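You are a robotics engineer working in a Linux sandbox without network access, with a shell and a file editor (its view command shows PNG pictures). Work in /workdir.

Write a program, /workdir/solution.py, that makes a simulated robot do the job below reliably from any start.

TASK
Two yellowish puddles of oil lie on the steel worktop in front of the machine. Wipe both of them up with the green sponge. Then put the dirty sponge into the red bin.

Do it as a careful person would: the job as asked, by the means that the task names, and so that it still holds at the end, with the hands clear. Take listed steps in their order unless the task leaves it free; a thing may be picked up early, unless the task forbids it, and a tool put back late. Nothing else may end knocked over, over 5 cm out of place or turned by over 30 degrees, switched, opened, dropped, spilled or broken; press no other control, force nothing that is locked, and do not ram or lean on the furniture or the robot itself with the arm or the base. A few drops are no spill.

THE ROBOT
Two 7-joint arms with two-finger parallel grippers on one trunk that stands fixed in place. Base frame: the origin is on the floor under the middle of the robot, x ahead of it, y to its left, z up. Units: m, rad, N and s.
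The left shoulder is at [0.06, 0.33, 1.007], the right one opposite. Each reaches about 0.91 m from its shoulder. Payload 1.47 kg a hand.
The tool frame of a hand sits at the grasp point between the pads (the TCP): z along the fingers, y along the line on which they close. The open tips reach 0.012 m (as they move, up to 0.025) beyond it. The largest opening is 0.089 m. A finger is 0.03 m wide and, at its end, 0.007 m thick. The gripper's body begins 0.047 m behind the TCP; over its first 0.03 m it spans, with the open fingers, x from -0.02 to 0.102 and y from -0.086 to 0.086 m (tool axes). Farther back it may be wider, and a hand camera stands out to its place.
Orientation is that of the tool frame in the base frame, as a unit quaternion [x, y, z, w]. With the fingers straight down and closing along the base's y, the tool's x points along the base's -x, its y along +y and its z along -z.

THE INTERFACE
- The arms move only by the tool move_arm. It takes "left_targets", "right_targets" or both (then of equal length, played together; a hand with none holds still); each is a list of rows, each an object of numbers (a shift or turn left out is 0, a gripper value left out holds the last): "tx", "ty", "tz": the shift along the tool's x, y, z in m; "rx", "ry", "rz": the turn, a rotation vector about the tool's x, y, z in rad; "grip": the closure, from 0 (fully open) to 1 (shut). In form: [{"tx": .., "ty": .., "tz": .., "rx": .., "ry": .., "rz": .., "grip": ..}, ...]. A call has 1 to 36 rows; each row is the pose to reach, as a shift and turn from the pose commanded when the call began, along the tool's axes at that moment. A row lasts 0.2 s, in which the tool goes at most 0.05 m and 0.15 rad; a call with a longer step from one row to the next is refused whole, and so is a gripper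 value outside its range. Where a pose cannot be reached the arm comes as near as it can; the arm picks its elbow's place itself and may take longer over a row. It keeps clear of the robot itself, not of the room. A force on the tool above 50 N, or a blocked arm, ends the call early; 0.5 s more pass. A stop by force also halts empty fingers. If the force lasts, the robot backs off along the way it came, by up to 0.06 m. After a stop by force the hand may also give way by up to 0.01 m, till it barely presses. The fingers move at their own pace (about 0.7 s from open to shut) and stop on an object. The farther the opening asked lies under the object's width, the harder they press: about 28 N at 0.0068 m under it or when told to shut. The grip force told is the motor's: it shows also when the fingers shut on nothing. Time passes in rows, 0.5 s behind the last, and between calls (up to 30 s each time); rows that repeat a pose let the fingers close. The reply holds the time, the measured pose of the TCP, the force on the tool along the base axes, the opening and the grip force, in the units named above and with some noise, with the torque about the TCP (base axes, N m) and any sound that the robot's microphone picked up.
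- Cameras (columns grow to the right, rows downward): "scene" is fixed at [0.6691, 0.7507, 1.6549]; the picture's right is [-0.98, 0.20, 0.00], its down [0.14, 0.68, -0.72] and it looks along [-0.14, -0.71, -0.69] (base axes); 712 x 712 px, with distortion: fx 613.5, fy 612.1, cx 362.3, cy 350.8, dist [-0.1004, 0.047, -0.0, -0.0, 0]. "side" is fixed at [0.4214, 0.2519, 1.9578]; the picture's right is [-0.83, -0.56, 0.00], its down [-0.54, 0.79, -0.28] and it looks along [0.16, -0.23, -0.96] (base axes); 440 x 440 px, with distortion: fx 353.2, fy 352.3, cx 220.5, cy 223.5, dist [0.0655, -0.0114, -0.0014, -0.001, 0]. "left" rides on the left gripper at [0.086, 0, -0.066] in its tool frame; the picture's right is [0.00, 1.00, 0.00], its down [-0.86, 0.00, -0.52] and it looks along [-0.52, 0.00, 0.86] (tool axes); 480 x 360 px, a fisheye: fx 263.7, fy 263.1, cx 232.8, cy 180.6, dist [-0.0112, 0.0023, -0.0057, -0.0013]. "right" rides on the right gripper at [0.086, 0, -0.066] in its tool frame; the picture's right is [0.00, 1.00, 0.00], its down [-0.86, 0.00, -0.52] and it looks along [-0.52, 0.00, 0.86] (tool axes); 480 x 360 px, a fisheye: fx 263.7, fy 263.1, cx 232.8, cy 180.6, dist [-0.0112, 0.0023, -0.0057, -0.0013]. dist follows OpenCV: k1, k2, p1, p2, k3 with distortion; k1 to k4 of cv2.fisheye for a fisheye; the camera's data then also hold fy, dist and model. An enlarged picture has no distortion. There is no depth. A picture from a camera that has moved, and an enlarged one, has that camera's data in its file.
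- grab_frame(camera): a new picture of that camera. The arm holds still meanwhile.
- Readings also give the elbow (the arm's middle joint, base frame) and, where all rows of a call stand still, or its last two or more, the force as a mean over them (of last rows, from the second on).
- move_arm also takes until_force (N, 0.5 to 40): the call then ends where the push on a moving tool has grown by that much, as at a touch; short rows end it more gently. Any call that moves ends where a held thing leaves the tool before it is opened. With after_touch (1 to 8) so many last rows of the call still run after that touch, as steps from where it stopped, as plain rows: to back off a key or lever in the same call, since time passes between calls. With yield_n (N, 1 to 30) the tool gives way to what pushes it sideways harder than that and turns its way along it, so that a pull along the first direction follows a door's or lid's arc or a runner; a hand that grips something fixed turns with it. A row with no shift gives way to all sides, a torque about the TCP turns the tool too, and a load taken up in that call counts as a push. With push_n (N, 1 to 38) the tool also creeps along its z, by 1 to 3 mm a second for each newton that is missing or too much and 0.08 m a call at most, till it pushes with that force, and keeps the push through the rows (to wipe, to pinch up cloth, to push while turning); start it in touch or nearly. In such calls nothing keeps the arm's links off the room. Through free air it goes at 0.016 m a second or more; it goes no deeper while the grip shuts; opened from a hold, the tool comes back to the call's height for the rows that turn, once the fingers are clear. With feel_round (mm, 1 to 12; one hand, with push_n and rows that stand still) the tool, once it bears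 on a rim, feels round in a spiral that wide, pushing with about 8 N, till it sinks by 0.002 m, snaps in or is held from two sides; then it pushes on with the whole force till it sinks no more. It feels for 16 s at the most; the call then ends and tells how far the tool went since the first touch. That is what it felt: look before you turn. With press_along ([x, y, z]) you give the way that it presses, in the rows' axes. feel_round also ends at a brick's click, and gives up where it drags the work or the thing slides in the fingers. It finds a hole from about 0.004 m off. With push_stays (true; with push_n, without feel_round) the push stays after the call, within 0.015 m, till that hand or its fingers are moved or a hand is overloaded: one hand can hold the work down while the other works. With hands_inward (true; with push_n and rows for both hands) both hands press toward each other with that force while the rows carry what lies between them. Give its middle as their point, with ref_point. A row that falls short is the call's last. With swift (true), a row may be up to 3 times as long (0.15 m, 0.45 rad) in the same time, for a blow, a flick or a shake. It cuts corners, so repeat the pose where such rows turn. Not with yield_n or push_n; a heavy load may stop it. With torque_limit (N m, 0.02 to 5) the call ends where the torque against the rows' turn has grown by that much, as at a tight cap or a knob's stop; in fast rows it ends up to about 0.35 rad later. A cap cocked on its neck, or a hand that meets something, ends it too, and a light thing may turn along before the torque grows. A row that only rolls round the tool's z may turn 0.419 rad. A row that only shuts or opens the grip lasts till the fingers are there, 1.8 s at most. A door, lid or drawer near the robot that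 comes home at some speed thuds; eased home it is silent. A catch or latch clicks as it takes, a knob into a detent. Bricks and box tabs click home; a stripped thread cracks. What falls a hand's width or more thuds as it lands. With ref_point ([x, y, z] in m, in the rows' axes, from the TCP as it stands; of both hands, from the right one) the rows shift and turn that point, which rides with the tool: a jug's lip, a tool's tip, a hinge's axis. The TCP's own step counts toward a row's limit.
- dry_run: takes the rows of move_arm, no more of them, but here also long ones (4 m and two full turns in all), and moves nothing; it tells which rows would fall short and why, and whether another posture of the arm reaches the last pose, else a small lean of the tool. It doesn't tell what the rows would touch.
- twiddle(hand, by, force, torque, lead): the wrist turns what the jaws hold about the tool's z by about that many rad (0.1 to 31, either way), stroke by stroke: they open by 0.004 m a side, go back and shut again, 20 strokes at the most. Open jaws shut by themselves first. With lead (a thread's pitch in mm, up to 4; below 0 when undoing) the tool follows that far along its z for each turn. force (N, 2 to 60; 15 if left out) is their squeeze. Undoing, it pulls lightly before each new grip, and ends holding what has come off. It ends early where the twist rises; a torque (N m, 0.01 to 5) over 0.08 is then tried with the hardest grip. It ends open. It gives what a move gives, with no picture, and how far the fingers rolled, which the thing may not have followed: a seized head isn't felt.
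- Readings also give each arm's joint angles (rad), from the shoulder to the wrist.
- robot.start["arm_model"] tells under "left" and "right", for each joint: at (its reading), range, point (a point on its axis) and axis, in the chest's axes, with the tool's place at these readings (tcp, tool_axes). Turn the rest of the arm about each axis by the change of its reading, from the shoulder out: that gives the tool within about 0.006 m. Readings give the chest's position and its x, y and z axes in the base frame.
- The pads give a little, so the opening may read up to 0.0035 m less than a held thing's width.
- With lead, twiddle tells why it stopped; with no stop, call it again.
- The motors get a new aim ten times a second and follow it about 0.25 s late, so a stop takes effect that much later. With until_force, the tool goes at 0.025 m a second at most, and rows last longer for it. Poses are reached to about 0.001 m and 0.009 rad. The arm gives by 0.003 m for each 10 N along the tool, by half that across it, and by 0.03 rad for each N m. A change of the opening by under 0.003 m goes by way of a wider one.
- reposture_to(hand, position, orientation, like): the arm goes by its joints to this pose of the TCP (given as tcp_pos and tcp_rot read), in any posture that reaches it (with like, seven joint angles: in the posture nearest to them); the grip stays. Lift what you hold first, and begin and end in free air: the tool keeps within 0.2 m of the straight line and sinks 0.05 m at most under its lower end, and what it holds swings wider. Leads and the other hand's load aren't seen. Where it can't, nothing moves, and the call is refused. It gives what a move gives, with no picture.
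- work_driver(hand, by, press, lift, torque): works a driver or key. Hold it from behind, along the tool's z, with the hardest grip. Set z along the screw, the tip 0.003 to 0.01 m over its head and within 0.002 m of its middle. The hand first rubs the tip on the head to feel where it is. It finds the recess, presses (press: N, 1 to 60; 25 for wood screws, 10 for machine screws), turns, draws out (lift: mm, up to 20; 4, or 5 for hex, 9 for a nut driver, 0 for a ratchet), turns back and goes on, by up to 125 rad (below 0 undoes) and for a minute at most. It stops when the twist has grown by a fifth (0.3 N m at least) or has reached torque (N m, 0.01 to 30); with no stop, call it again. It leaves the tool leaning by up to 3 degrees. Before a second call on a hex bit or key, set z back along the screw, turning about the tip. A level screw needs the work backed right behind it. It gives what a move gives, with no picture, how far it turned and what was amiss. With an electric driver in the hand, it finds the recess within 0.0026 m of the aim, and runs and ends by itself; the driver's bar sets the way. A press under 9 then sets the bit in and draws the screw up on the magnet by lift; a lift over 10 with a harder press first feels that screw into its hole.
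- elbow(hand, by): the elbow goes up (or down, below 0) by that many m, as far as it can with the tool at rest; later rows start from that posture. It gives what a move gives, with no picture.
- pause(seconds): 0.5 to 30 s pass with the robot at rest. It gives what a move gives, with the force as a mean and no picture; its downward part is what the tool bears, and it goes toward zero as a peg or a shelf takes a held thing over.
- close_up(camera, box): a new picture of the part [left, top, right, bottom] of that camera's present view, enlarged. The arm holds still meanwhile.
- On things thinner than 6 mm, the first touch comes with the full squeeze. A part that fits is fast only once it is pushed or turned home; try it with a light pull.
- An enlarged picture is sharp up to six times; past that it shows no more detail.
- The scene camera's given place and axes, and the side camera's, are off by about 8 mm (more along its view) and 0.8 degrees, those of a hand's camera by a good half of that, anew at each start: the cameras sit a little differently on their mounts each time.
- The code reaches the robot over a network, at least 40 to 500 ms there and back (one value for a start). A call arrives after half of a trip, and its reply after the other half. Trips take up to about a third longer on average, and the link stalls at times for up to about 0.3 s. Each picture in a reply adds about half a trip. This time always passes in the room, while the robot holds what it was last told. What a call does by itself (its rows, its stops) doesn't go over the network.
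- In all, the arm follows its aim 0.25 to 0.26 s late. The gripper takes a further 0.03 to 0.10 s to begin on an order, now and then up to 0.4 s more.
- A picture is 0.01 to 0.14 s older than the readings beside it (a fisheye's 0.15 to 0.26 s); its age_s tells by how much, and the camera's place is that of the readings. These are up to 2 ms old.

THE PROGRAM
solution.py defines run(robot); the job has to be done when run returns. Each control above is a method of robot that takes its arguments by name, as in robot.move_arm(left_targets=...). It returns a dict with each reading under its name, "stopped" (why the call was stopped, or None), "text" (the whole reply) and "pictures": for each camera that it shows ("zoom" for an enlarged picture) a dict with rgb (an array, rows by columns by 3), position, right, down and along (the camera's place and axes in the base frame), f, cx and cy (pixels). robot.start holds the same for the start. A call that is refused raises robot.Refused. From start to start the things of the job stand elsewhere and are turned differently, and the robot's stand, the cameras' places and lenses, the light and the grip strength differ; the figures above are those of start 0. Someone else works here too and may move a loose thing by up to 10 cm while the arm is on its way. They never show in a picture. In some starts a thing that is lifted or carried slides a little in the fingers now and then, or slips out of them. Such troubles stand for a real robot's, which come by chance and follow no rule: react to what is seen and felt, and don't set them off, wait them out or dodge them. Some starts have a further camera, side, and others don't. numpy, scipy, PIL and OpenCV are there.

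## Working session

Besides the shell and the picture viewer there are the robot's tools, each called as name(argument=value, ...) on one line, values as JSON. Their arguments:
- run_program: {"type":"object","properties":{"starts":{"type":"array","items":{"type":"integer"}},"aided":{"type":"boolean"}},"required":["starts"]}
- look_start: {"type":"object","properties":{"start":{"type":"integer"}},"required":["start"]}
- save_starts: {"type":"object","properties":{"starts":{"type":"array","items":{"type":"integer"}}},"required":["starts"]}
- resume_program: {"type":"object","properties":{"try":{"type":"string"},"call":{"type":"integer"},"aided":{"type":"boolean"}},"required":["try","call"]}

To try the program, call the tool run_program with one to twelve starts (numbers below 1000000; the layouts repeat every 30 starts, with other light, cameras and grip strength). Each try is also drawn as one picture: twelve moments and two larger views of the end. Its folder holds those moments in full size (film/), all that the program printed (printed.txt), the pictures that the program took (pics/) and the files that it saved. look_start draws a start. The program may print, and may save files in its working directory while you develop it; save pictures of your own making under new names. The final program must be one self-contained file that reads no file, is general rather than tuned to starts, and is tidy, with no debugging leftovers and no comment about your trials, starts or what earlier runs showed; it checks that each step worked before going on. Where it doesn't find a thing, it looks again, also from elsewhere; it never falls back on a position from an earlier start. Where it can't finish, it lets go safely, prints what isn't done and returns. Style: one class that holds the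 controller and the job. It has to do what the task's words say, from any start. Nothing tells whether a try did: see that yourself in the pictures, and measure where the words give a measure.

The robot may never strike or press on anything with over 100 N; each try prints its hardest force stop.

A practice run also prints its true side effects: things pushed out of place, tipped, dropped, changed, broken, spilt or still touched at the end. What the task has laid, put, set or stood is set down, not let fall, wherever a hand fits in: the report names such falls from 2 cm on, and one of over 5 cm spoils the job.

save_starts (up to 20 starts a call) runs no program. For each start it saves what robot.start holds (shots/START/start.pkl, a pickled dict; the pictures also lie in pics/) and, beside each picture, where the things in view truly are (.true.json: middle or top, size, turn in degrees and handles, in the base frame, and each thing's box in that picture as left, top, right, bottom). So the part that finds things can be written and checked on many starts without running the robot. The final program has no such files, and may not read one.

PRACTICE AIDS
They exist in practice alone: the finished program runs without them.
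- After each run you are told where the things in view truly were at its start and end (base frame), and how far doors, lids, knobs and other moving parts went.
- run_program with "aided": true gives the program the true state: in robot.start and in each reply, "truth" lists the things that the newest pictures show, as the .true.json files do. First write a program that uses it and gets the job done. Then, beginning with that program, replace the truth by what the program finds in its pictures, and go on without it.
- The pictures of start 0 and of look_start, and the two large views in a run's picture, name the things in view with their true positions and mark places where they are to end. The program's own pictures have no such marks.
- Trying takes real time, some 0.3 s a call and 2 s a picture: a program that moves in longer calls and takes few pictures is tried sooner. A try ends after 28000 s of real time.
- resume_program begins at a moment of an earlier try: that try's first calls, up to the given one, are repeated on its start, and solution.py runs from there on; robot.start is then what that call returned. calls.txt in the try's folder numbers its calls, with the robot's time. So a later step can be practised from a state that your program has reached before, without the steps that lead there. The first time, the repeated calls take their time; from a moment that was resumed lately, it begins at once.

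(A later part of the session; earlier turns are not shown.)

View /workdir/m1.png

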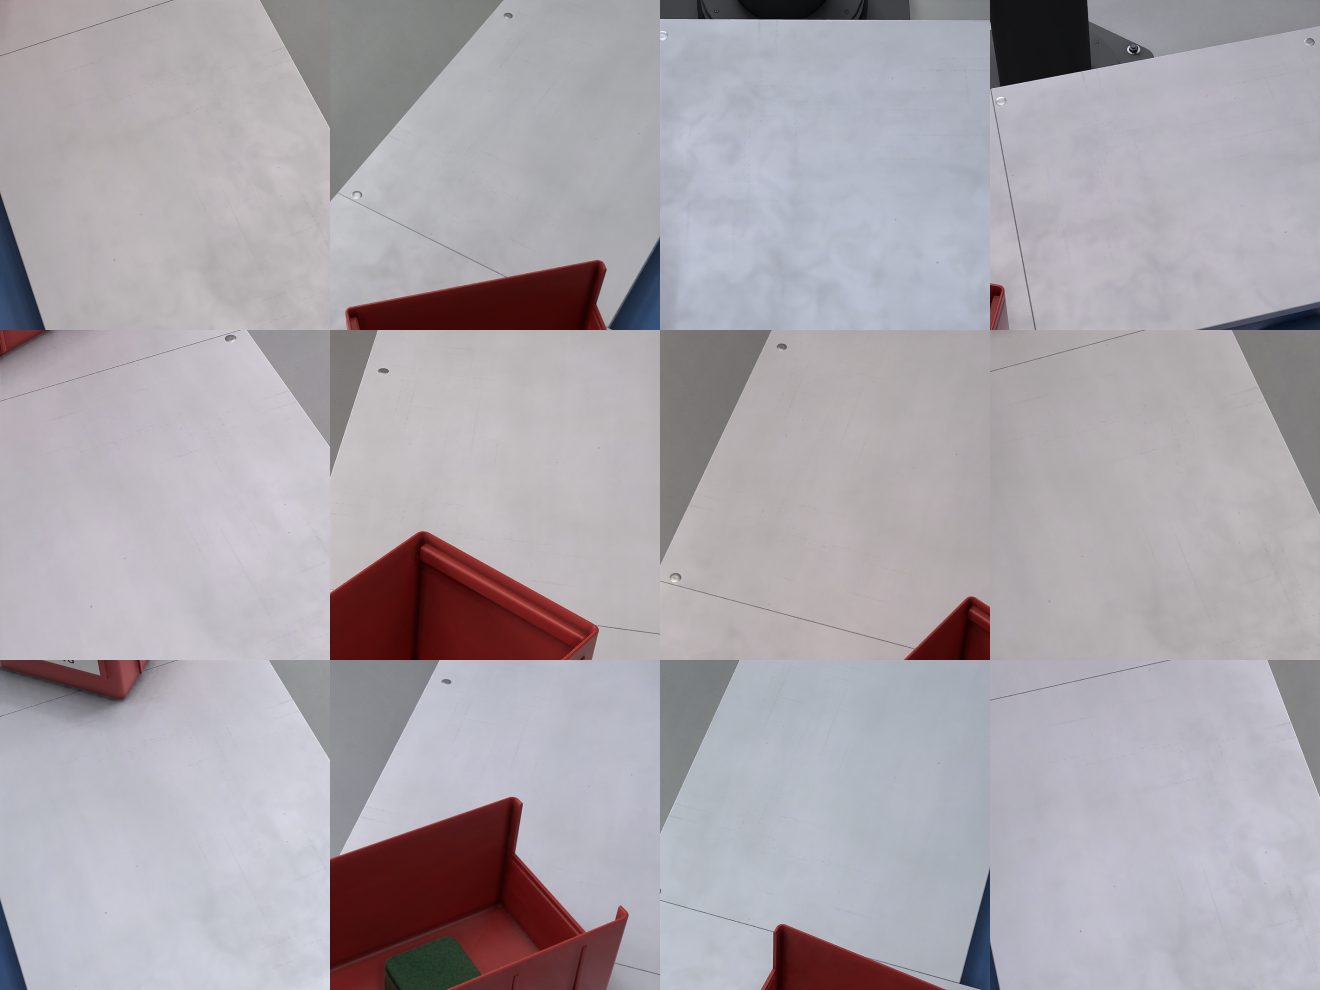

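```bash
cd /workdir && ls && wc -l job.py dev.py && cat job.py
```

```text
base.py
dev.py
e1.py
e2.py
handview.py
job.py
job_old.py
job_v2.py
job_v3.py
lib.py
m1.png
m2.png
mock.py
mont.py
oil0.py
perc0.py
perc1.py
pics
plan0.py
res_head.py
runs
shots
show.sh
solution.py
start0
stress.py
stress2.py
t_cal.py
t_cal2.py
t_cling.py
t_events.py
t_inbin.py
t_oil.py
t_plan.py
t_plan2.py
t_rough.py
  841 job.py
   92 dev.py
  933 total
"""Wipe the oil off the worktop with the sponge, then set the sponge down in the red bin.

The left arm wipes and lays the sponge down where both arms reach; the right arm takes it to the bin.
A tool pose is [x, y, z, yaw, lean_x, lean_y]: the TCP, the heading of the hand's camera side and
the angles by which the fingers lean from straight down. A thing's place is [x, y, yaw].
A grip is (tilt, offset, rise): the fingers' lean along the sponge, their distance behind its middle
and their height over the deepest hold.
"""
import cv2
import numpy as np
from scipy.optimize import least_squares
from scipy.spatial import ConvexHull
from scipy.spatial.transform import Rotation

BENCH_HEIGHT = 0.82                  # nominal; refined by touch at every pick
SPONGE = np.array([0.095, 0.065, 0.032])
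BIN_RIM = np.array([0.235, 0.151])
BIN_FOOT = np.array([0.220, 0.137])
BIN_MOUTH = np.array([0.210, 0.140])
BIN_HEIGHT = 0.123
BIN_FLOOR = 0.004
PUDDLES = 2

OPEN, HOLD = 0.089, 0.045            # finger openings; a harder squeeze pinches the foam out
TIP_GAP = 0.004                      # between the worktop and the fingertips as they hold the sponge
HELD_DEPTH = 0.018                   # of the sponge's middle under the TCP
WIPE_GRIP = (np.radians(22), 0.0, 0.0)
WIPE_FORCE = 5.0
WIPE_LOOPS = 3
EMPTY_GRIP, FIRM_GRIP = 1.2, 2.5     # grip forces: the most of empty fingers, the least of a good hold
CARRY = 0.035                        # height of the sponge as it is carried over the worktop
PEEK = 0.025                         # rise of the opened hand before it checks that the sponge stayed
HOVER = 0.09                         # distance of the last look before a pick
VIEW_HEIGHT = 0.41
CAMERA = np.array([0.086, 0.0, -0.066])
WORK_AREA = np.array([[0.35, -0.66], [1.05, 0.66]])
# How far a survey's unknowns may be off: the thing's place, the camera's shift and turn, the colour edge.
FIT_SPREAD = np.array([0.004, 0.004, 0.05] + [0.004, 0.004, 0.006] + [0.009] * 3 + [0.001])
REACH = 0.85                         # shoulder to sponge, over the ground
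MAX_STRETCH = 0.638                  # shoulder to wrist, a little short of the straight arm
MAX_ROLL = np.radians(130)           # of the hand, from the arm's own direction
ROW_TIME = 0.2
MAP_CELL = 0.002
ATTEMPTS = 6


class SpongeJob:
    def __init__(self, robot):
        self.robot = robot
        self.state = robot.start
        self.first_pictures = [dict(p, camera=c) for c, p in robot.start["pictures"].items()]
        self.fixed_cameras = [c for c in robot.start["pictures"] if c not in ("left", "right")]
        arms = robot.start["arm_model"]
        chest = np.array(robot.start["chest position"])
        self.shoulder = {h: chest + arms[h]["point"][0] for h in ("left", "right")}
        self.roll_sign = {h: np.sign(arms[h]["axis"][6][2]) for h in ("left", "right")}
        self.hull = {opening: self.hand_points(opening) for opening in (OPEN, HOLD)}
        self.shape = {"sponge": self.box_points(SPONGE[:2], SPONGE[:2], SPONGE[2]),
                      "bin": self.box_points(BIN_FOOT, BIN_RIM, BIN_HEIGHT)}
        self.mount = {c: np.zeros(6) for c in robot.start["pictures"]}   # corrections of the given poses
        self.top = BENCH_HEIGHT
        self.bin = None
        self.bin_doubt = 0.0         # how far it may stand from there
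        self.bin_masks = {}          # fixed camera -> where it saw red when the bin was measured
        self.sponge = None           # where it was last seen or felt
        self.puddles = []            # their middles
        self.holder = None           # the hand that has the sponge
        self.grip = None
        self.todo = ["wipe up the oil", "put the sponge into the bin"]

    # ------------------------------------------------------------------ geometry

    @staticmethod
    def wrap(angle):
        return (angle + np.pi) % (2 * np.pi) - np.pi

    @staticmethod
    def heading(yaw):
        return np.array([np.cos(yaw), np.sin(yaw)])

    @staticmethod
    def apart(a, b):
        return np.hypot(a[0] - b[0], a[1] - b[1])

    @staticmethod
    def axes(poses):
        """Tool axes (as columns) of one pose or of many."""
        poses = np.asarray(poses, float)
        zero = np.zeros_like(poses[..., 3])
        lean = Rotation.from_rotvec(np.stack([poses[..., 5], -poses[..., 4], zero], -1))
        yaw = Rotation.from_rotvec(np.stack([zero, zero, poses[..., 3]], -1))
        return (lean * yaw).as_matrix() * [1, -1, -1]

    def azimuth(self, hand, point):
        away = np.asarray(point)[:2] - self.shoulder[hand][:2]
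        return np.arctan2(away[1], away[0])

    def make_pose(self, hand, position, axes, roll=0.0):
        """The pose with these axes; its yaw is counted from the arm's own direction plus roll."""
        along = axes[:, 2]
        sideways = np.hypot(along[0], along[1])
        lean = along[:2] * np.arctan2(sideways, -along[2]) / max(sideways, 1e-9)
        front = Rotation.from_rotvec([-lean[1], lean[0], 0]).apply(axes[:, 0])
        near = self.azimuth(hand, position) + roll
        return np.r_[position, near + self.wrap(np.arctan2(front[1], front[0]) - near), lean]

    def pose(self, hand):
        axes = Rotation.from_quat(self.state[f"{hand}_tcp_rot"]).as_matrix()
        roll = self.roll_sign[hand] * self.state[f"{hand}_joint angles"][6]
        return self.make_pose(hand, np.array(self.state[f"{hand}_tcp_pos"]), axes, roll)

    def backed(self, pose, distance):
        """The pose drawn back along its fingers."""
        return np.r_[pose[:3] - distance * self.axes(pose)[:, 2], pose[3:]]

    @staticmethod
    def raised(pose, height):
        return np.r_[pose[:2], pose[2] + height, pose[3:]]

    def carried(self, poses, points):
        """Tool-frame points in the base frame, for one pose or for many."""
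        poses = np.asarray(poses)
        return points @ np.swapaxes(self.axes(poses), -1, -2) + poses[..., None, :3]

    def wrist(self, hand, poses):
        """The wrist's place when it is turned toward the shoulder."""
        poses = np.asarray(poses)
        along = self.axes(poses)[..., 2]
        flange = poses[..., :3] - 0.247 * along
        inward = self.shoulder[hand] - flange
        inward = inward - (inward * along).sum(-1, keepdims=True) * along
        return flange + 0.076 * inward / np.linalg.norm(inward, axis=-1, keepdims=True)

    def overreach(self, hand, poses):
        stretch = np.linalg.norm(self.wrist(hand, poses) - self.shoulder[hand], axis=-1)
        return np.maximum(stretch - MAX_STRETCH, 0)

    @staticmethod
    def hand_points(opening):
        """Points along the outer edges of the fingers, knuckles, body, side box and camera."""
        shut = (OPEN - opening) / (OPEN - HOLD)
        finger = np.array([(0.015, 0.052, 0.012), (0.016, 0.059, -0.012), (0.016, 0.068, -0.045)])
        knuckle = np.array([(0.008, 0.074, -0.048), (0.008, 0.087, -0.072), (0.008, 0.086, -0.086)])
        four_times = [finger + shut * np.array([0, -0.022, 0.011]),
                      knuckle + shut * np.array([0, -0.012, 0.019]),
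                      np.array([(0.020, 0.050, -0.047), (0.028, 0.048, -0.120), (0.028, 0.028, -0.200)])]
        twice = [np.array([(-0.025, 0.017, -0.085), (-0.060, 0.017, -0.085), (-0.060, 0.017, -0.125),
                           (-0.040, 0.017, -0.200)]),
                 np.array([(0.040, 0.017, -0.118), (0.070, 0.017, -0.080), (0.100, 0.017, -0.062),
                           (0.113, 0.017, -0.084)])]
        edges = twice + four_times + [edge * [-1, 1, 1] for edge in four_times]
        points = np.vstack([np.linspace(a, b, int(np.linalg.norm(b - a) / 0.011) + 2)
                            for edge in edges for a, b in zip(edge, edge[1:])])
        points = np.unique(points.round(5), axis=0)
        return np.vstack([points, points * [1, -1, 1]])

    @staticmethod
    def box_points(foot, rim, height, radius=0.008):
        """The upper and lower outline of a box with rounded corners."""
        arc = radius * np.array([(np.cos(a), np.sin(a)) for a in np.radians([0, 30, 60, 90])])
        return np.array([(*((size / 2 - radius + point) * sign), z)
                         for size, z in ((foot, 0), (rim, height))
                         for sign in ((1, 1), (1, -1), (-1, 1), (-1, -1)) for point in arc])

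    def standing(self, points, place):
        """Points of a thing that stands on the worktop at this place."""
        cos, sin = self.heading(place[2])
        return points @ np.array([[cos, sin, 0], [-sin, cos, 0], [0, 0, 1]]) + [place[0], place[1], self.top]

    @staticmethod
    def held_sponge(grip):
        """The sponge's corners and mid-edge points in the tool frame, for one grip or for many."""
        tilt, offset, rise = np.asarray(grip).T[..., None]
        grid = np.array([(a, b, c) for a in (-1, 0, 1) for b in (-1, 1) for c in (-1, 1)]) * SPONGE / 2
        ahead, down = grid[:, 0] + offset, grid[:, 2] + HELD_DEPTH + rise
        x, z = ahead * np.cos(tilt) - down * np.sin(tilt), ahead * np.sin(tilt) + down * np.cos(tilt)
        return np.stack([x, np.broadcast_to(grid[:, 1], x.shape), z], -1)

    def tool_points(self, hand):
        if hand == self.holder:
            return np.vstack([self.hull[HOLD], self.held_sponge(self.grip)])
        return self.hull[OPEN]

    def in_bin_frame(self, points):
        """Distances from the bin's middle along its length and width, and the height over its rim."""
        cos, sin = self.heading(self.bin[2])
        x, y = points[..., 0] - self.bin[0], points[..., 1] - self.bin[1]
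        return np.abs(cos * x + sin * y), np.abs(cos * y - sin * x), points[..., 2] - self.top - BIN_HEIGHT

    def gap_outside_bin(self, points):
        length, width, height = self.in_bin_frame(points)
        over = np.stack([length, width, height], -1) - np.r_[BIN_RIM / 2 + self.bin_doubt, 0]
        return np.linalg.norm(np.maximum(over, 0), axis=-1) + np.minimum(over.max(-1), 0)

    def gap_inside_bin(self, points):
        length, width, height = self.in_bin_frame(points)
        side = np.minimum(BIN_MOUTH[0] / 2 - length, BIN_MOUTH[1] / 2 - width + 0.03 * np.minimum(height, 0))
        return np.where((side > 0) & (height > 0), np.hypot(side, height), np.maximum(side, height))

    def strain(self, hand, poses, points, clearance):
        """By how much these poses are out of reach, and how much they lack of a clearance from the bin."""
        gap = min(self.gap_outside_bin(self.carried(poses, points)).min(),
                  self.gap_outside_bin(self.wrist(hand, poses)).min() - 0.07)
        return self.overreach(hand, poses).max() + max(clearance - gap, 0)

    # ------------------------------------------------------------------ motion

    def rows(self, hand, poses):
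        here = self.pose(hand)
        back = self.axes(here).T
        shifts = (poses[:, :3] - here[:3]) @ back.T
        turns = Rotation.from_matrix(back @ self.axes(poses)).as_rotvec()
        names = ("tx", "ty", "tz", "rx", "ry", "rz")
        return [dict(zip(names, map(float, row))) for row in np.hstack([shifts, turns])]

    @staticmethod
    def interpolate(waypoints, speed):
        poses = []
        for a, b in zip(waypoints, waypoints[1:]):
            steps = max(np.linalg.norm((b - a)[:3]) / (speed * ROW_TIME), np.linalg.norm((b - a)[3:]) / 0.125)
            poses.extend(np.linspace(a, b, int(steps) + 2)[1:])
        return np.array(poses)

    def move(self, hand, *waypoints, speed=0.2, **options):
        """Go through the waypoints; False if the move was stopped on the way."""
        poses = self.interpolate([self.pose(hand), *waypoints], speed)
        while len(poses):
            turned = np.abs(poses[:35, 3] - poses[0, 3]) > 2.8
            count = turned.argmax() if turned.any() else len(turned)
            rows = self.rows(hand, poses[:count])
            self.state = self.robot.move_arm(**{f"{hand}_targets": rows + rows[-1:]}, **options)
            if self.state["stopped"]:
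                return False
            poses = poses[count:]
        return True

    def travel(self, hand, goal):
        """Go to the goal by the lowest way that clears the bin; False if the hand doesn't get there."""
        here = self.pose(hand)
        ways = [[goal]]
        if self.bin is not None:
            for level in self.top + np.array([0.11, 0.18, 0.25]):
                up, over = (self.raised(pose, max(level - pose[2], 0)) for pose in (here, goal))
                ways += [[up, goal], [over, goal], [up, over, goal]]
            points = self.tool_points(hand)
            ways.sort(key=lambda way: round(self.strain(hand, self.interpolate([here, *way], 0.1), points, 0.02), 3))
        return self.move(hand, *ways[0]) and np.linalg.norm((self.pose(hand) - goal)[:3]) < 0.012

    def lower(self, hand, goal, force=3.0):
        """Go slowly toward the goal; True if something was touched on the way."""
        return not self.move(hand, goal, speed=0.025, until_force=force)

    def set_fingers(self, hand, opening):
        self.state = self.robot.move_arm(**{f"{hand}_targets": [{"grip": 1 - opening / OPEN}]})

    def park(self, hand):
        """Bring the hand in front of its shoulder, clear of the worktop, with its camera outward."""
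        goal = np.r_[self.shoulder[hand][:2] * [1, 1.2] + [0.31, 0], self.top + 0.33, 0, 0, 0]
        here = self.pose(hand)
        if abs(here[3]) > MAX_ROLL:
            self.move(hand, np.r_[goal[:3], 0.8 * here[3], 0, 0], goal)
        elif np.abs(here - goal).max() > 0.02:
            self.travel(hand, goal)

    # ------------------------------------------------------------------ seeing

    def picture(self, camera):
        return dict(self.robot.grab_frame(camera=camera)["pictures"][camera], camera=camera)

    def look(self, hand, target, roll=0.0):
        """A picture of the target from high over the worktop, taken past the fingers."""
        direction = self.azimuth(hand, target)
        outward = self.heading(direction)
        tipped = Rotation.from_euler("y", 22, degrees=True).as_matrix()
        for slant in np.radians(range(5, 55, 5)):
            axes = self.axes([0, 0, 0, direction + roll, *(slant * outward)]) @ tipped
            camera = np.r_[target[:2] - VIEW_HEIGHT * np.tan(slant) * outward, self.top + VIEW_HEIGHT]
            pose = self.make_pose(hand, camera - axes @ CAMERA, axes)
            if not self.overreach(hand, pose):
                break
        self.travel(hand, pose)
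        return self.picture(hand)

    def sweep(self, hand):
        """Spots along the worktop on this hand's side, to look at in search of something."""
< truncated lines 326-586 >
... - 0.5), pose, roll))
        return min(options, key=lambda option: option[0])[1:] if options else None

    def plan_wipe(self, patch):
        """The landing pose and the corners of a loop that carries the sponge over the whole patch."""
        points, options = self.tool_points("left"), []
        for twist in np.radians(range(-90, 91, 10)):
            yaw = self.azimuth("left", patch.mean(0)) + twist
            frame = np.array([self.heading(yaw), self.heading(yaw + np.pi / 2)])
            low, high = (patch @ frame.T).min(0), (patch @ frame.T).max(0)
            middle = self.grip_pose("left", np.r_[(low + high) / 2 @ frame, yaw], self.grip)
            for share in (1.0, 0.7, 0.45, 0.25):
                swing = np.maximum((high - low - SPONGE[:2]) / 2 + share * np.array([0.02, 0.03]), 0.008 * share)
                loop = [middle + np.r_[corner @ frame, 0, 0, 0, 0]
                        for corner in swing * [(1, 1), (1, -1), (-1, -1), (-1, 1)]]
                strain = self.strain("left", loop, points, 0.012)
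                options.append((100 * strain - share + 0.1 * abs(twist), strain, middle, loop))
        _, strain, middle, loop = min(options, key=lambda option: option[0])
        if strain > 0.012:
            raise RuntimeError("the sponge cannot be brought to the oil")
        return middle, loop

    def resting_place(self):
        """A place beside the puddles, on the left arm's side, that leaves the view of them free."""
        spot = np.mean(self.puddles, axis=0) + [0, 0.3]
        return np.r_[spot, self.azimuth("left", spot)]

    def passing_place(self, grip):
        """A place among the wiped puddles where the left hand can leave the sponge and the right can take it."""
        near, far = (pick(self.puddles, key=lambda puddle: puddle[1]) for pick in (min, max))
        options = []
        for share in (0.0, 0.25, 0.5):
            for aside in (0.0, 0.03, 0.06, 0.09, 0.12, 0.15):
                for yaw in np.radians([0, -20, 20, 40]):
                    place = np.r_[near + share * (far - near) + [0, aside], yaw]
                    poses = [(h, self.grip_pose(h, place, g)) for h, g in (("left", WIPE_GRIP), ("right", grip))]
                    strain = sum(self.strain(h, [pose, self.backed(pose, HOVER)], self.hull[OPEN], 0.04)
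                                 for h, pose in poses)
                    options.append((100 * strain + self.apart(place, self.shoulder["right"]) + 0.02 * abs(yaw), place))
        return min(options, key=lambda option: option[0])[1]

    def placement_cost(self, plans):
        """Plans hold a pose in the bin, a grip and the slant of the way in. Gives their costs and entry poses."""
        poses, grips, slant = plans[:, :6], plans[:, 6:9], plans[:, 9]
        hand = self.carried(poses, self.hull[OPEN])
        sponge = self.carried(poses, self.held_sponge(grips))
        out = np.c_[-poses[:, 4:] * slant[:, None], np.ones(len(plans))]
        way = out * (self.top + BIN_HEIGHT + 0.016 - sponge[..., 2].min(1))[:, None]
        entries = poses + np.c_[way, np.zeros_like(way)]
        hand_gap = np.min([self.gap_inside_bin(hand + out[:, None] * rise).min(1)
                           for rise in (0, 0.02, 0.045, 0.075)], axis=0)
        sponge_gap = np.min([self.gap_inside_bin(sponge + way[:, None] * share).min(1)
                             for share in np.linspace(0, 0.9, 10)], axis=0)
        floor_gap = np.minimum(sponge[..., 2].min(1), hand[..., 2].min(1) - 0.003) - self.top - BIN_FLOOR
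        drop = sponge[..., 2].mean(1) - self.top - BIN_FLOOR - SPONGE[2] / 2
        twist = np.abs(poses[:, 3] - self.azimuth("right", self.bin))
        across = self.axes(poses)[:, :, 1]
        rub = np.abs((across * out).sum(1)) + np.abs(across[:, 2])
        lack = np.maximum([0.006 - hand_gap, 0.004 - sponge_gap, -floor_gap], 0).sum(0)
        too_far = np.maximum(self.overreach("right", poses), self.overreach("right", entries))
        awkward = 0.0005 * twist + np.abs(grips - WIPE_GRIP) @ [0.004, 0.1, 0.7] + 0.02 * rub
        room = np.minimum(np.minimum(hand_gap, sponge_gap), 0.02)
        return drop + 5 * lack + 10 * too_far + np.maximum(twist - MAX_ROLL, 0) + awkward - 0.1 * room, entries

    def plan_placement(self):
        """The grip, the entry pose and the pose that sets the sponge lowest in the bin (cross-entropy search)."""
        random = np.random.default_rng(0)
        low = [0, -1, 0, -np.inf, -1, -1, 0.15, -0.02, 0, 0]
        high = [2, 1, 2, np.inf, 1, 1, 0.75, 0.02, 0.008, 1.3]
        direction = self.azimuth("right", self.bin)
        plans = []
        for twist in sorted(self.wrap(self.bin[2] + np.arange(4) * np.pi / 2 - direction), key=abs)[:3]:
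            lean = 0.2 * self.heading(direction)
            mean = np.r_[self.bin[:2], self.top + 0.06, direction + twist, lean, WIPE_GRIP, 0.5]
            spread = np.diag(np.array([0.03, 0.03, 0.015, 0.3, 0.2, 0.2, 0.2, 0.01, 0.004, 0.3]) ** 2)
            for _ in range(60):
                tried = np.clip(random.multivariate_normal(mean, spread, 240), low, high)
                best = tried[np.argsort(self.placement_cost(tried)[0])[:36]]
                spread = 0.6 * spread + 0.4 * (best - mean).T @ (best - mean) / len(best)
                mean = best.mean(0)
            plans.append(mean)
        costs, entries = self.placement_cost(np.array(plans))
        plan = plans[costs.argmin()]
        return plan[6:9], entries[costs.argmin()], plan[:6]

    # ------------------------------------------------------------------ handling the sponge

    def grip_force(self, hand):
        return self.state[f"{hand}_grasp_force"]

    def place_under(self, hand):
        """The place on the worktop under the sponge as it sits in the fingers."""
        pose = self.pose(hand)
        return np.r_[self.carried(pose, self.held_sponge(self.grip)).mean(0)[:2], pose[3]]

    def holds(self, hand):
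        """Whether the sponge is still in these fingers. If it has slipped out, note where and open them."""
        if self.holder == hand and self.grip_force(hand) < EMPTY_GRIP:
            self.sponge = self.place_under(hand)
            if not self.sponge_is_above(hand, (self.pose(hand)[2] - self.top) / 3):
                self.set_fingers(hand, OPEN)
                self.holder = None
        return self.holder == hand

    def holds_well(self, hand):
        return self.holds(hand) and self.grip_force(hand) > FIRM_GRIP and self.overlap_with_grip(hand) > 0.55

    def pick(self, hand, grip):
        """One try at lifting the sponge from where it lies; True if it then sits squarely in the fingers."""
        for _ in range(3):
            grasp = self.plan_grasp(hand, self.sponge, grip)
            if not (grasp and self.travel(hand, self.backed(grasp[0], HOVER))):
                return False
            aimed, seen = self.sponge, self.spot("sponge", [self.picture(hand)], self.sponge)
            if not seen:
                return False
            self.sponge = seen["place"]
            if self.apart(self.sponge, aimed) < 0.015 and abs(np.sin(self.sponge[2] - aimed[2])) < 0.2:
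                break
        grasp = self.plan_grasp(hand, self.sponge, grip)
        if not grasp:
            return False
        pose, roll = grasp
        self.move(hand, self.raised(pose, CARRY))
        touched = self.lower(hand, self.raised(pose, -0.028 - grip[2]))
        rise = self.carried(self.pose(hand), self.hull[OPEN])[:, 2].min() - self.top
        if not touched or abs(rise) > 0.01:
            self.move(hand, self.raised(pose, CARRY), self.backed(pose, HOVER))
            return False
        self.top += rise
        self.move(hand, self.raised(pose, rise), speed=0.05)
        self.set_fingers(hand, HOLD)
        self.holder, self.grip = hand, grip
        self.move(hand, self.raised(pose, rise + CARRY), speed=0.06)
        return self.holds_well(hand) and abs(roll) < np.radians(7)

    def let_go(self, hand, away):
        """Open the fingers and rise to this pose, looking on the way whether the sponge stays behind."""
        here = self.pose(hand)
        self.holder, self.sponge = None, self.place_under(hand)
        self.set_fingers(hand, OPEN)
        stages = [here + (away - here) * PEEK / max(away[2] - here[2], PEEK), away]
        for _ in range(4):
            for stage in stages:
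                self.move(hand, stage, speed=0.07)
                if self.sponge_is_above(hand, 0.6 * (stage[2] - here[2])):
                    self.strip_off(hand, here)
                    break
            else:
                return
        self.move(hand, away, speed=0.07)

    def strip_off(self, hand, pose):
        """Free foam that hangs on a fingertip: lower the open fingers from this pose to the ground and stir."""
        self.lower(hand, pose)
        self.lower(hand, self.raised(pose, -0.04))
        low = self.raised(self.pose(hand), 0.003)
        for direction in low[3] + np.radians([0, 90, 180, 270]):
            self.lower(hand, low + np.r_[0.012 * self.heading(direction), 0, 0, 0, 0])

    def lay_down(self, hand, place):
        """If the hand has the sponge, set it down on the worktop at this place."""
        for _ in range(3):
            if not self.holds(hand):
                return
            self.park("left" if hand == "right" else "right")
            pose = self.grip_pose(hand, place, self.grip)
            if self.travel(hand, self.raised(pose, CARRY)) and self.holds(hand):
                self.lower(hand, self.raised(pose, -TIP_GAP), force=2.5)
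                self.let_go(hand, self.raised(self.pose(hand), 0.05))
        if self.holds(hand):
            raise RuntimeError("the sponge could not be laid down")

    def take_for_wiping(self):
        """See to it that the left hand has the sponge squarely."""
        if self.holds_well("left"):
            return
        for _ in range(ATTEMPTS):
            self.lay_down("left", self.resting_place())
            self.park("right")
            if self.mount["left"].any():
                self.sponge = self.locate("left", "sponge", self.sponge)["place"]
            else:
                self.sponge = self.survey("left", "sponge", self.sponge)
            if self.pick("left", WIPE_GRIP):
                return
        raise RuntimeError("the sponge could not be picked up")

    def take_for_bin(self, grip):
        """One try at taking the sponge with the right hand; where that hand can't get at it, the left fetches it."""
        if self.apart(self.sponge, self.shoulder["right"]) < REACH:
            self.sponge = self.locate("right", "sponge", self.sponge)["place"]
            if self.plan_grasp("right", self.sponge, grip):
                return self.pick("right", grip)
        self.take_for_wiping()
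        return False

    def withdraw(self):
        """Take the left hand away from the puddles."""
        if self.holds("left"):
            self.travel("left", self.raised(self.grip_pose("left", self.resting_place(), self.grip), CARRY))
        if not self.holds("left"):
            self.park("left")

    def rub(self, patch):
        """One try at wiping the patch; True if the sponge bore on the worktop all the way."""
        middle, loop = self.plan_wipe(patch)
        if not (self.travel("left", self.raised(middle, CARRY)) and self.holds("left")):
            return False
        done = self.lower("left", self.raised(middle, -TIP_GAP), force=2.5) and self.holds("left")
        for _ in range(WIPE_LOOPS):
            if done:
                here = self.pose("left")
                corners = [self.raised(corner, here[2] - corner[2]) for corner in loop + loop[:1]]
                done = self.move("left", *corners, speed=0.05, push_n=WIPE_FORCE,
                                 press_along=[float(v) for v in -self.axes(here)[2]]) and self.holds("left")
        self.move("left", self.raised(self.pose("left"), CARRY), speed=0.06)
        return done and self.holds("left")

    def wipe(self, patch):
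        for _ in range(ATTEMPTS):
            self.take_for_wiping()
            if self.bin_moved():
                self.withdraw()
                self.measure_bin(self.bin)
            self.park("right")
            if self.holds("left") and self.rub(patch):
                return
        raise RuntimeError("the sponge would not stay in the hand")

    def set_into_bin(self, entry, goal):
        """One try at setting the held sponge on the bin's floor."""
        if not (self.travel("right", entry) and self.holds_well("right")) or self.bin_moved():
            return
        self.lower("right", self.raised(goal, -0.003), force=4.0)
        if self.pose("right")[2] < goal[2] + 0.015:
            self.let_go("right", entry)
        else:
            self.move("right", entry, speed=0.08)

    # ------------------------------------------------------------------ the job

    def wipe_up_oil(self):
        patches = self.find_puddles()
        for _ in range(4):
            for patch in patches:
                self.wipe(patch)
            self.withdraw()
            patches = self.oil_left()
            if not patches:
                self.todo.remove("wipe up the oil")
                return

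    def put_sponge_in_bin(self):
        for _ in range(ATTEMPTS):
            grip, entry, goal = self.plan_placement()
            self.lay_down("left", self.passing_place(grip))
            self.lay_down("right", self.passing_place(grip))
            self.park("left")
            if self.bin_moved():
                self.measure_bin(self.bin)
            elif self.take_for_bin(grip):
                self.set_into_bin(entry, goal)
            if not (self.holds("left") or self.holds("right")) and self.sponge_is_in_bin():
                self.todo.remove("put the sponge into the bin")
                return

    def clear_hands(self):
        """Lay down what is still held and bring both hands away from the worktop."""
        if self.holder:
            self.lay_down(self.holder, self.passing_place(self.grip))
        self.park("right")
        self.park("left")

    def run(self):
        try:
            rough = {thing: self.spot(thing, self.first_pictures) for thing in self.shape}
            self.sponge = rough["sponge"] and rough["sponge"]["place"]
            self.park("left")
            self.measure_bin(rough["bin"] and rough["bin"]["place"])
            self.wipe_up_oil()
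            self.put_sponge_in_bin()
        except (RuntimeError, self.robot.Refused) as trouble:
            print(f"Stopped: {trouble}")
        try:
            self.clear_hands()
        except (RuntimeError, self.robot.Refused) as trouble:
            self.todo.append(f"clear the hands ({trouble})")
        if self.todo:
            print("Not done: " + "; ".join(self.todo))
        else:
            print("Done: the oil is wiped up and the sponge is in the bin.")


def run(robot):
    SpongeJob(robot).run()
```

```bash
cd /workdir && sed -n 285,560p job.py
```

```text
        """Spots along the worktop on this hand's side, to look at in search of something."""
        x, y = self.shoulder[hand][:2]
        return [np.array([x + 0.6, share * y]) for share in (0.9, 0.0, 1.4)]

    def in_camera(self, picture, points, mount=None):
        mount = self.mount[picture["camera"]] if mount is None else mount
        frame = np.array([picture["right"], picture["down"], picture["along"]])
        return ((points - picture["position"]) @ frame.T - mount[:3]) @ cv2.Rodrigues(mount[3:])[0]

    def pixels(self, picture, points):
        """Where points of the base frame show in the picture."""
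        x, y, z = np.moveaxis(self.in_camera(picture, points), -1, 0)
        k = picture["dist"]
        radius = np.hypot(x, y) + 1e-9
        angle = np.minimum(np.arctan2(radius, z), 1.3)
        if picture["model"] == "fisheye":
            bent = angle * np.polyval([k[3], k[2], k[1], k[0], 1], angle ** 2)
        else:
            flat = np.tan(angle)
            bent = flat * np.polyval([k[4], k[1], k[0], 1], np.minimum(flat, 1) ** 2)
        return np.stack([picture["cx"] + picture["f"] * bent * x / radius,
                         picture["cy"] + picture["fy"] * bent * y / radius], -1)

    @staticmethod
    def rays(picture, pixels):
        """Directions of the pixels in the camera's own axes."""
        lens = np.array([[picture["f"], 0, picture["cx"]], [0, picture["fy"], picture["cy"]], [0, 0, 1]])
        undistort = cv2.fisheye.undistortPoints if picture["model"] == "fisheye" else cv2.undistortPoints
        flat = undistort(pixels.reshape(-1, 1, 2).astype(float), lens, np.array(picture["dist"], float))[:, 0]
        rays = np.c_[flat, np.ones(len(flat))]
        return rays / np.linalg.norm(rays, axis=1, keepdims=True)

    @staticmethod
    def colour_mask(picture, thing):
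        r, g, b = cv2.GaussianBlur(picture["rgb"].astype(np.float32), (0, 0), 0.7).transpose(2, 0, 1)
        if thing == "bin":
            mask = (r > 1.4 * g + 6) & (r > 1.3 * b + 6)
        else:
            mask = (g > 1.17 * r + 3) & (g > 1.12 * b + 3)
        return cv2.morphologyEx(mask.astype(np.uint8), cv2.MORPH_OPEN, np.ones((3, 3)))

    def silhouette(self, picture, points):
        """The part of the picture that a convex body with these corners covers."""
        mask = np.zeros(picture["rgb"].shape[:2], np.uint8)
        corners = self.pixels(picture, points).round().astype(np.int32)
        return cv2.fillConvexPoly(mask, cv2.convexHull(corners), 1)

    def outlines(self, picture, thing):
        """The convex outlines of the blobs of the thing's colour, each on a plane that faces the camera."""
        mask = self.colour_mask(picture, thing)
        for contour in cv2.findContours(mask, cv2.RETR_EXTERNAL, cv2.CHAIN_APPROX_NONE)[0]:
            if cv2.contourArea(contour) < 120:
                continue
            pixels = contour[:, 0]
            rays = self.rays(picture, pixels)
            frame = Rotation.align_vectors([[0, 0, 1]], [rays.mean(0)])[0].as_matrix()
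            facing = rays @ frame.T
            points = facing[:, :2] / facing[:, 2:]
            hull = ConvexHull(points)
            convex = (points @ hull.equations[:, :2].T + hull.equations[:, 2]).max(1) > -2 / picture["f"]
            whole = ((pixels > 1) & (pixels < np.array(mask.shape[::-1]) - 2)).all(1)
            if (convex & whole).sum() > 20:
                points = points[convex & whole]
                yield dict(picture=picture, frame=frame, area=hull.volume,
                           points=points[np.linspace(0, len(points) - 1, 80).astype(int)])

    def compare(self, outline, thing, place, mount=None):
        """How far the outline's points lie outside the thing at this place, and the share of it they enclose."""
        seen = self.in_camera(outline["picture"], self.standing(self.shape[thing], place), mount) @ outline["frame"].T
        flat = seen[:, :2] / np.maximum(seen[:, 2:], 0.01)
        ring = flat[cv2.convexHull(flat.astype(np.float32), returnPoints=False)[:, 0]]
        normals = (np.roll(ring, -1, 0) - ring)[:, ::-1] * [1, -1]
        area = (ring * normals).sum() / 2
        normals /= np.linalg.norm(normals, axis=1, keepdims=True)
        outside = (outline["points"] @ normals.T - (ring * normals).sum(1)).max(1) + 1.3 / outline["picture"]["f"]
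        return outside * seen[:, 2].mean(), outline["area"] / area

    def sightings(self, thing, picture):
        """The blobs that have the thing's size and shape, each with the place that fits it and a score."""
        size = np.ptp(self.shape[thing], axis=0)
        frame = np.array([picture["right"], picture["down"], picture["along"]])
        for outline in self.outlines(picture, thing):
            sight = outline["frame"][2] @ frame
            distance = (self.top + size[2] / 2 - picture["position"][2]) / min(sight[2], -0.01)
            middle = (picture["position"] + distance * sight)[:2]
            in_front = np.all((WORK_AREA[0] < middle) & (middle < WORK_AREA[1]))
            if not (in_front and 0.3 < self.compare(outline, thing, [*middle, 0])[1] < 2.5):
                continue
            fits = [least_squares(lambda place: np.arcsinh(self.compare(outline, thing, place)[0] / 0.002),
                                  [*middle, yaw], x_scale=[0.01, 0.01, 0.2], ftol=1e-3, max_nfev=25)
                    for yaw in np.radians([0, 45, 90, 135])]
            place = min(fits, key=lambda fit: fit.cost).x
            outside, share = self.compare(outline, thing, place)
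            score = min(share, 1 / share) - 6 * np.abs(outside).mean() / size[0]
            if score > 0.45:
                yield dict(outline, place=place, score=score)

    def spot(self, thing, pictures, near=None):
        """The sighting that the pictures agree on best, or None."""
        found = [s for picture in pictures for s in self.sightings(thing, picture)
                 if near is None or self.apart(s["place"], near) < 0.2]
        return max(found, default=None, key=lambda a: a["score"] + sum(
            b["score"] for b in found if self.apart(a["place"], b["place"]) < 0.08))

    def locate(self, hand, thing, guess):
        """Sight the thing with the hand's camera; where it isn't seen, look again from elsewhere."""
        def targets():
            if guess is not None:
                yield guess
            from_afar = self.spot(thing, [self.picture(camera) for camera in self.fixed_cameras])
            if from_afar:
                yield from_afar["place"]
            yield from self.sweep(hand)

        for target in targets():
            if self.apart(target, self.shoulder[hand]) > REACH + 0.15:
                continue
            seen = self.spot(thing, [self.look(hand, target)], target)
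            if seen and self.apart(seen["place"], target) > 0.06:
                seen = self.spot(thing, [self.look(hand, seen["place"])], seen["place"])
            if seen:
                return seen
        raise RuntimeError(f"the {thing} is not to be seen")

    def survey(self, hand, thing, guess):
        """The thing's place from three sides; this also finds how the hand's camera sits on its mount."""
        def misfits(unknowns):
            place, mount, edge_shift = unknowns[:3], unknowns[3:9], unknowns[9]
            return [self.compare(view, thing, place, mount)[0] + edge_shift for view in views]

        def residuals(unknowns):
            return np.r_[0.5 * np.arcsinh(np.hstack(misfits(unknowns)) / 0.001), unknowns[3:] / FIT_SPREAD[3:]]

        for _ in range(3):
            views = [self.locate(hand, thing, guess)]
            guess = views[0]["place"]
            for roll in np.radians([-70, 70]):
                seen = self.spot(thing, [self.look(hand, guess, roll)], guess)
                views += [seen] if seen else []
            fit = least_squares(residuals, np.r_[guess, self.mount[hand], 0], x_scale=FIT_SPREAD,
                                ftol=1e-4, max_nfev=40).x
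            if len(views) > 1 and max(np.median(np.abs(misfit)) for misfit in misfits(fit)) < 0.0015:
                self.mount[hand] = fit[3:9]
                return fit[:3]
        return self.locate(hand, thing, guess)["place"]

    def measure_bin(self, guess):
        for _ in range(3):
            self.park("right")
            before = [self.picture(camera) for camera in self.fixed_cameras]
            self.bin = guess = self.survey("right", "bin", guess)
            self.bin_doubt = 0.0
            for picture in before:
                red = self.colour_mask(picture, "bin")
                for contour in cv2.findContours(red, cv2.RETR_EXTERNAL, cv2.CHAIN_APPROX_SIMPLE)[0]:
                    cv2.fillConvexPoly(red, cv2.convexHull(contour), 1)
                self.bin_masks[picture["camera"]] = cv2.dilate(red, np.ones((5, 5)))
            if not self.bin_moved():
                break

    def bin_moved(self):
        """Whether a fixed camera sees red beside the place where the bin was measured."""
        for camera, known in self.bin_masks.items():
            picture = self.picture(camera)
            around = self.silhouette(picture, self.standing(self.shape["bin"] * [2, 2.6, 1], self.bin))
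            if (self.colour_mask(picture, "bin") * around > known).sum() > 40:
                self.bin_doubt = 0.1
        return self.bin_doubt > 0

    def oil_patches(self, picture, least_area):
        """Yellowish patches on bare steel, each as an array of points on the worktop."""
        grid = np.moveaxis(np.mgrid[[slice(low, high, MAP_CELL) for low, high in WORK_AREA.T]], 0, -1)
        source = self.pixels(picture, np.dstack([grid, np.full(grid.shape[:2], self.top)])).astype(np.float32)
        plan = cv2.remap(cv2.GaussianBlur(picture["rgb"], (0, 0), 0.8), source, None, cv2.INTER_LINEAR)
        tints = np.array([[0.5, 0.5, -1], [1, -1, 0], [0, 1, 0]]).T   # log colour -> yellowness, redness, brightness
        colour = cv2.GaussianBlur(np.log(plan + 8.0), (0, 0), 0.8) @ tints
        ground = np.log(cv2.medianBlur(plan, 75) + 8.0)
        yellow, red, bright = np.moveaxis(colour - ground @ tints, -1, 0)
        steel = (np.ptp(ground, axis=2) < 0.25) & (ground.min(2) > np.log(80))
        plain = (np.abs(yellow) < 0.04) & (np.abs(red) < 0.04) & (np.abs(bright) < 0.25)
        oily = (steel & (yellow > 0.05) & (bright > -0.5) & (np.abs(red) < 0.09)).astype(np.uint8)
        count, labels, stats, _ = cv2.connectedComponentsWithStats(
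            cv2.morphologyEx(oily, cv2.MORPH_CLOSE, np.ones((5, 5))))
        patches = []
        for label in range(1, count):
            if stats[label, cv2.CC_STAT_AREA] * MAP_CELL ** 2 < least_area:
                continue
            blob = (labels == label).astype(np.uint8)
            ring = cv2.dilate(blob, np.ones((15, 15))) > cv2.dilate(blob, np.ones((7, 7)))
            if plain[ring].mean() > 0.55:
                contrast = np.median(colour[blob > 0], axis=0) - np.median(colour[ring & plain], axis=0)
                if np.all((contrast > [0.055, -0.06, -0.4]) & (contrast < [0.4, 0.03, -0.01])):
                    patches.append(grid[blob > 0])
        return sorted(patches, key=len, reverse=True)

    def find_puddles(self):
        """The puddles as the right hand sees them from above, the leftmost first."""
        rough = [patch.mean(0) for picture in self.first_pictures for patch in self.oil_patches(picture, 8e-4)]
        views = [(np.median(rough, axis=0), roll) for roll in np.radians([0, -50])] if rough else []
        found = []
        for target, roll in views + [(target, 0.0) for target in self.sweep("right")[1::-1]]:
            for patch in self.oil_patches(self.look("right", target, roll), 8e-4):
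                if all(self.apart(patch.mean(0), other.mean(0)) > 0.05 for other in found):
                    found.append(patch)
            if len(found) >= PUDDLES:
                break
        if not found:
            raise RuntimeError("no oil is to be seen")
        if len(found) < PUDDLES:
            self.todo.append("find the second puddle")
        self.puddles = [patch.mean(0) for patch in found]
        return sorted(found, key=lambda patch: -patch[:, 1].mean())

    def oil_left(self):
        """What oil the right hand still sees in and around the puddles' places."""
        patches = self.oil_patches(self.look("right", np.mean(self.puddles, axis=0)), 3e-5)
        return [patch for patch in patches if min(self.apart(patch.mean(0), p) for p in self.puddles) < 0.12]

    def green_at(self, hand, corners):
        """In a new picture of the hand: the part that these corners span, and the green blobs that reach into it."""
        picture = self.picture(hand)
        outline = self.silhouette(picture, corners) > 0
        _, blobs = cv2.connectedComponents(self.colour_mask(picture, "sponge"))
        return outline, np.isin(blobs, blobs[outline]) & (blobs > 0)

    def overlap_with_grip(self, hand):
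        """How well the green in the hand's picture matches the sponge as it should sit in the fingers."""
        outline, green = self.green_at(hand, self.carried(self.pose(hand), self.held_sponge(self.grip)))
        return (green & outline).sum() / (green | outline).sum()

    def sponge_is_above(self, hand, height):
        """Whether the sponge looks larger to the hand's camera than it would this high over its place."""
        outline, green = self.green_at(hand, self.standing(self.shape["sponge"] + [0, 0, height], self.sponge))
        return green.sum() > outline.sum()

    def sponge_is_in_bin(self):
        """Whether the right hand sees the sponge on the bin's floor."""
        picture = self.look("right", self.bin)
        mouth = self.silhouette(picture, self.standing(self.shape["bin"][16:], self.bin))
        whole = self.silhouette(picture, self.standing(self.shape["sponge"], self.bin)).sum()
        green = self.colour_mask(picture, "sponge")
        return 0.3 * whole < (green & mouth).sum() < 1.6 * whole

    # ------------------------------------------------------------------ planning

    def grip_pose(self, hand, place, grip, roll=0.0):
        """The pose in which the hand has this grip on the sponge as it lies at this place."""
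        axes = Rotation.from_euler("ZXY", [place[2], np.pi + roll, grip[0]]).as_matrix()
        depth = -min((self.hull[opening] @ axes[2]).min() for opening in (OPEN, HOLD))
        position = np.r_[place[:2] - grip[1] * self.heading(place[2]), self.top + TIP_GAP + depth + grip[2]]
        return self.make_pose(hand, position, axes)

    def plan_grasp(self, hand, place, grip):
        """The pose that takes the sponge across its width, and its sideways roll; None where there is none."""
        options = []
        for yaw in (place[2], place[2] + np.pi):
            twist = self.wrap(yaw - self.azimuth(hand, place))
            for roll in np.radians(range(-24, 25, 3)):
                pose = self.grip_pose(hand, np.r_[place[:2], yaw], grip, roll)
                way = [self.raised(pose, -0.015), self.raised(pose, CARRY), self.backed(pose, HOVER)]
                if abs(twist) < MAX_ROLL and not self.strain(hand, way, self.hull[OPEN], 0.008):
                    options.append((abs(roll) + 0.01 * abs(twist - 0.5), pose, roll))
        return min(options, key=lambda option: option[0])[1:] if options else None

    def plan_wipe(self, patch):
        """The landing pose and the corners of a loop that carries the sponge over the whole patch."""
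        points, options = self.tool_points("left"), []
        for twist in np.radians(range(-90, 91, 10)):
            yaw = self.azimuth("left", patch.mean(0)) + twist
            frame = np.array([self.heading(yaw), self.heading(yaw + np.pi / 2)])
            low, high = (patch @ frame.T).min(0), (patch @ frame.T).max(0)
            middle = self.grip_pose("left", np.r_[(low + high) / 2 @ frame, yaw], self.grip)
            for share in (1.0, 0.7, 0.45, 0.25):
                swing = np.maximum((high - low - SPONGE[:2]) / 2 + share * np.array([0.02, 0.03]), 0.008 * share)
                loop = [middle + np.r_[corner @ frame, 0, 0, 0, 0]
                        for corner in swing * [(1, 1), (1, -1), (-1, -1), (-1, 1)]]
```

```bash
cd /workdir && cp job.py solution.py && python3 -m py_compile solution.py && md5sum job.py solution.py && ls runs
```

```text
6935257983a2a5ec525568bfb5d134c9  job.py
6935257983a2a5ec525568bfb5d134c9  solution.py
002_start0
003_start0
004_start0
004_start19
004_start3
005_start3
006_start3
007_start1
007_start10
007_start11
007_start12
007_start2
007_start3
007_start4
007_start5
007_start6
007_start7
007_start8
007_start9
008_start3
009_start3
010_start10
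010_start11
010_start12
010_start2
010_start4
010_start5
010_start6
010_start8
011_start1003
011_start125
011_start13
011_start14
011_start15
011_start158
011_start16
011_start17
011_start18
011_start33
011_start61
011_start92
012_start10
012_start11
012_start15
012_start17
012_start4
013_start122
013_start123450
013_start31
013_start32
013_start40
013_start5007
013_start62
013_start63
013_start70009
013_start79
013_start93
013_start999994
```

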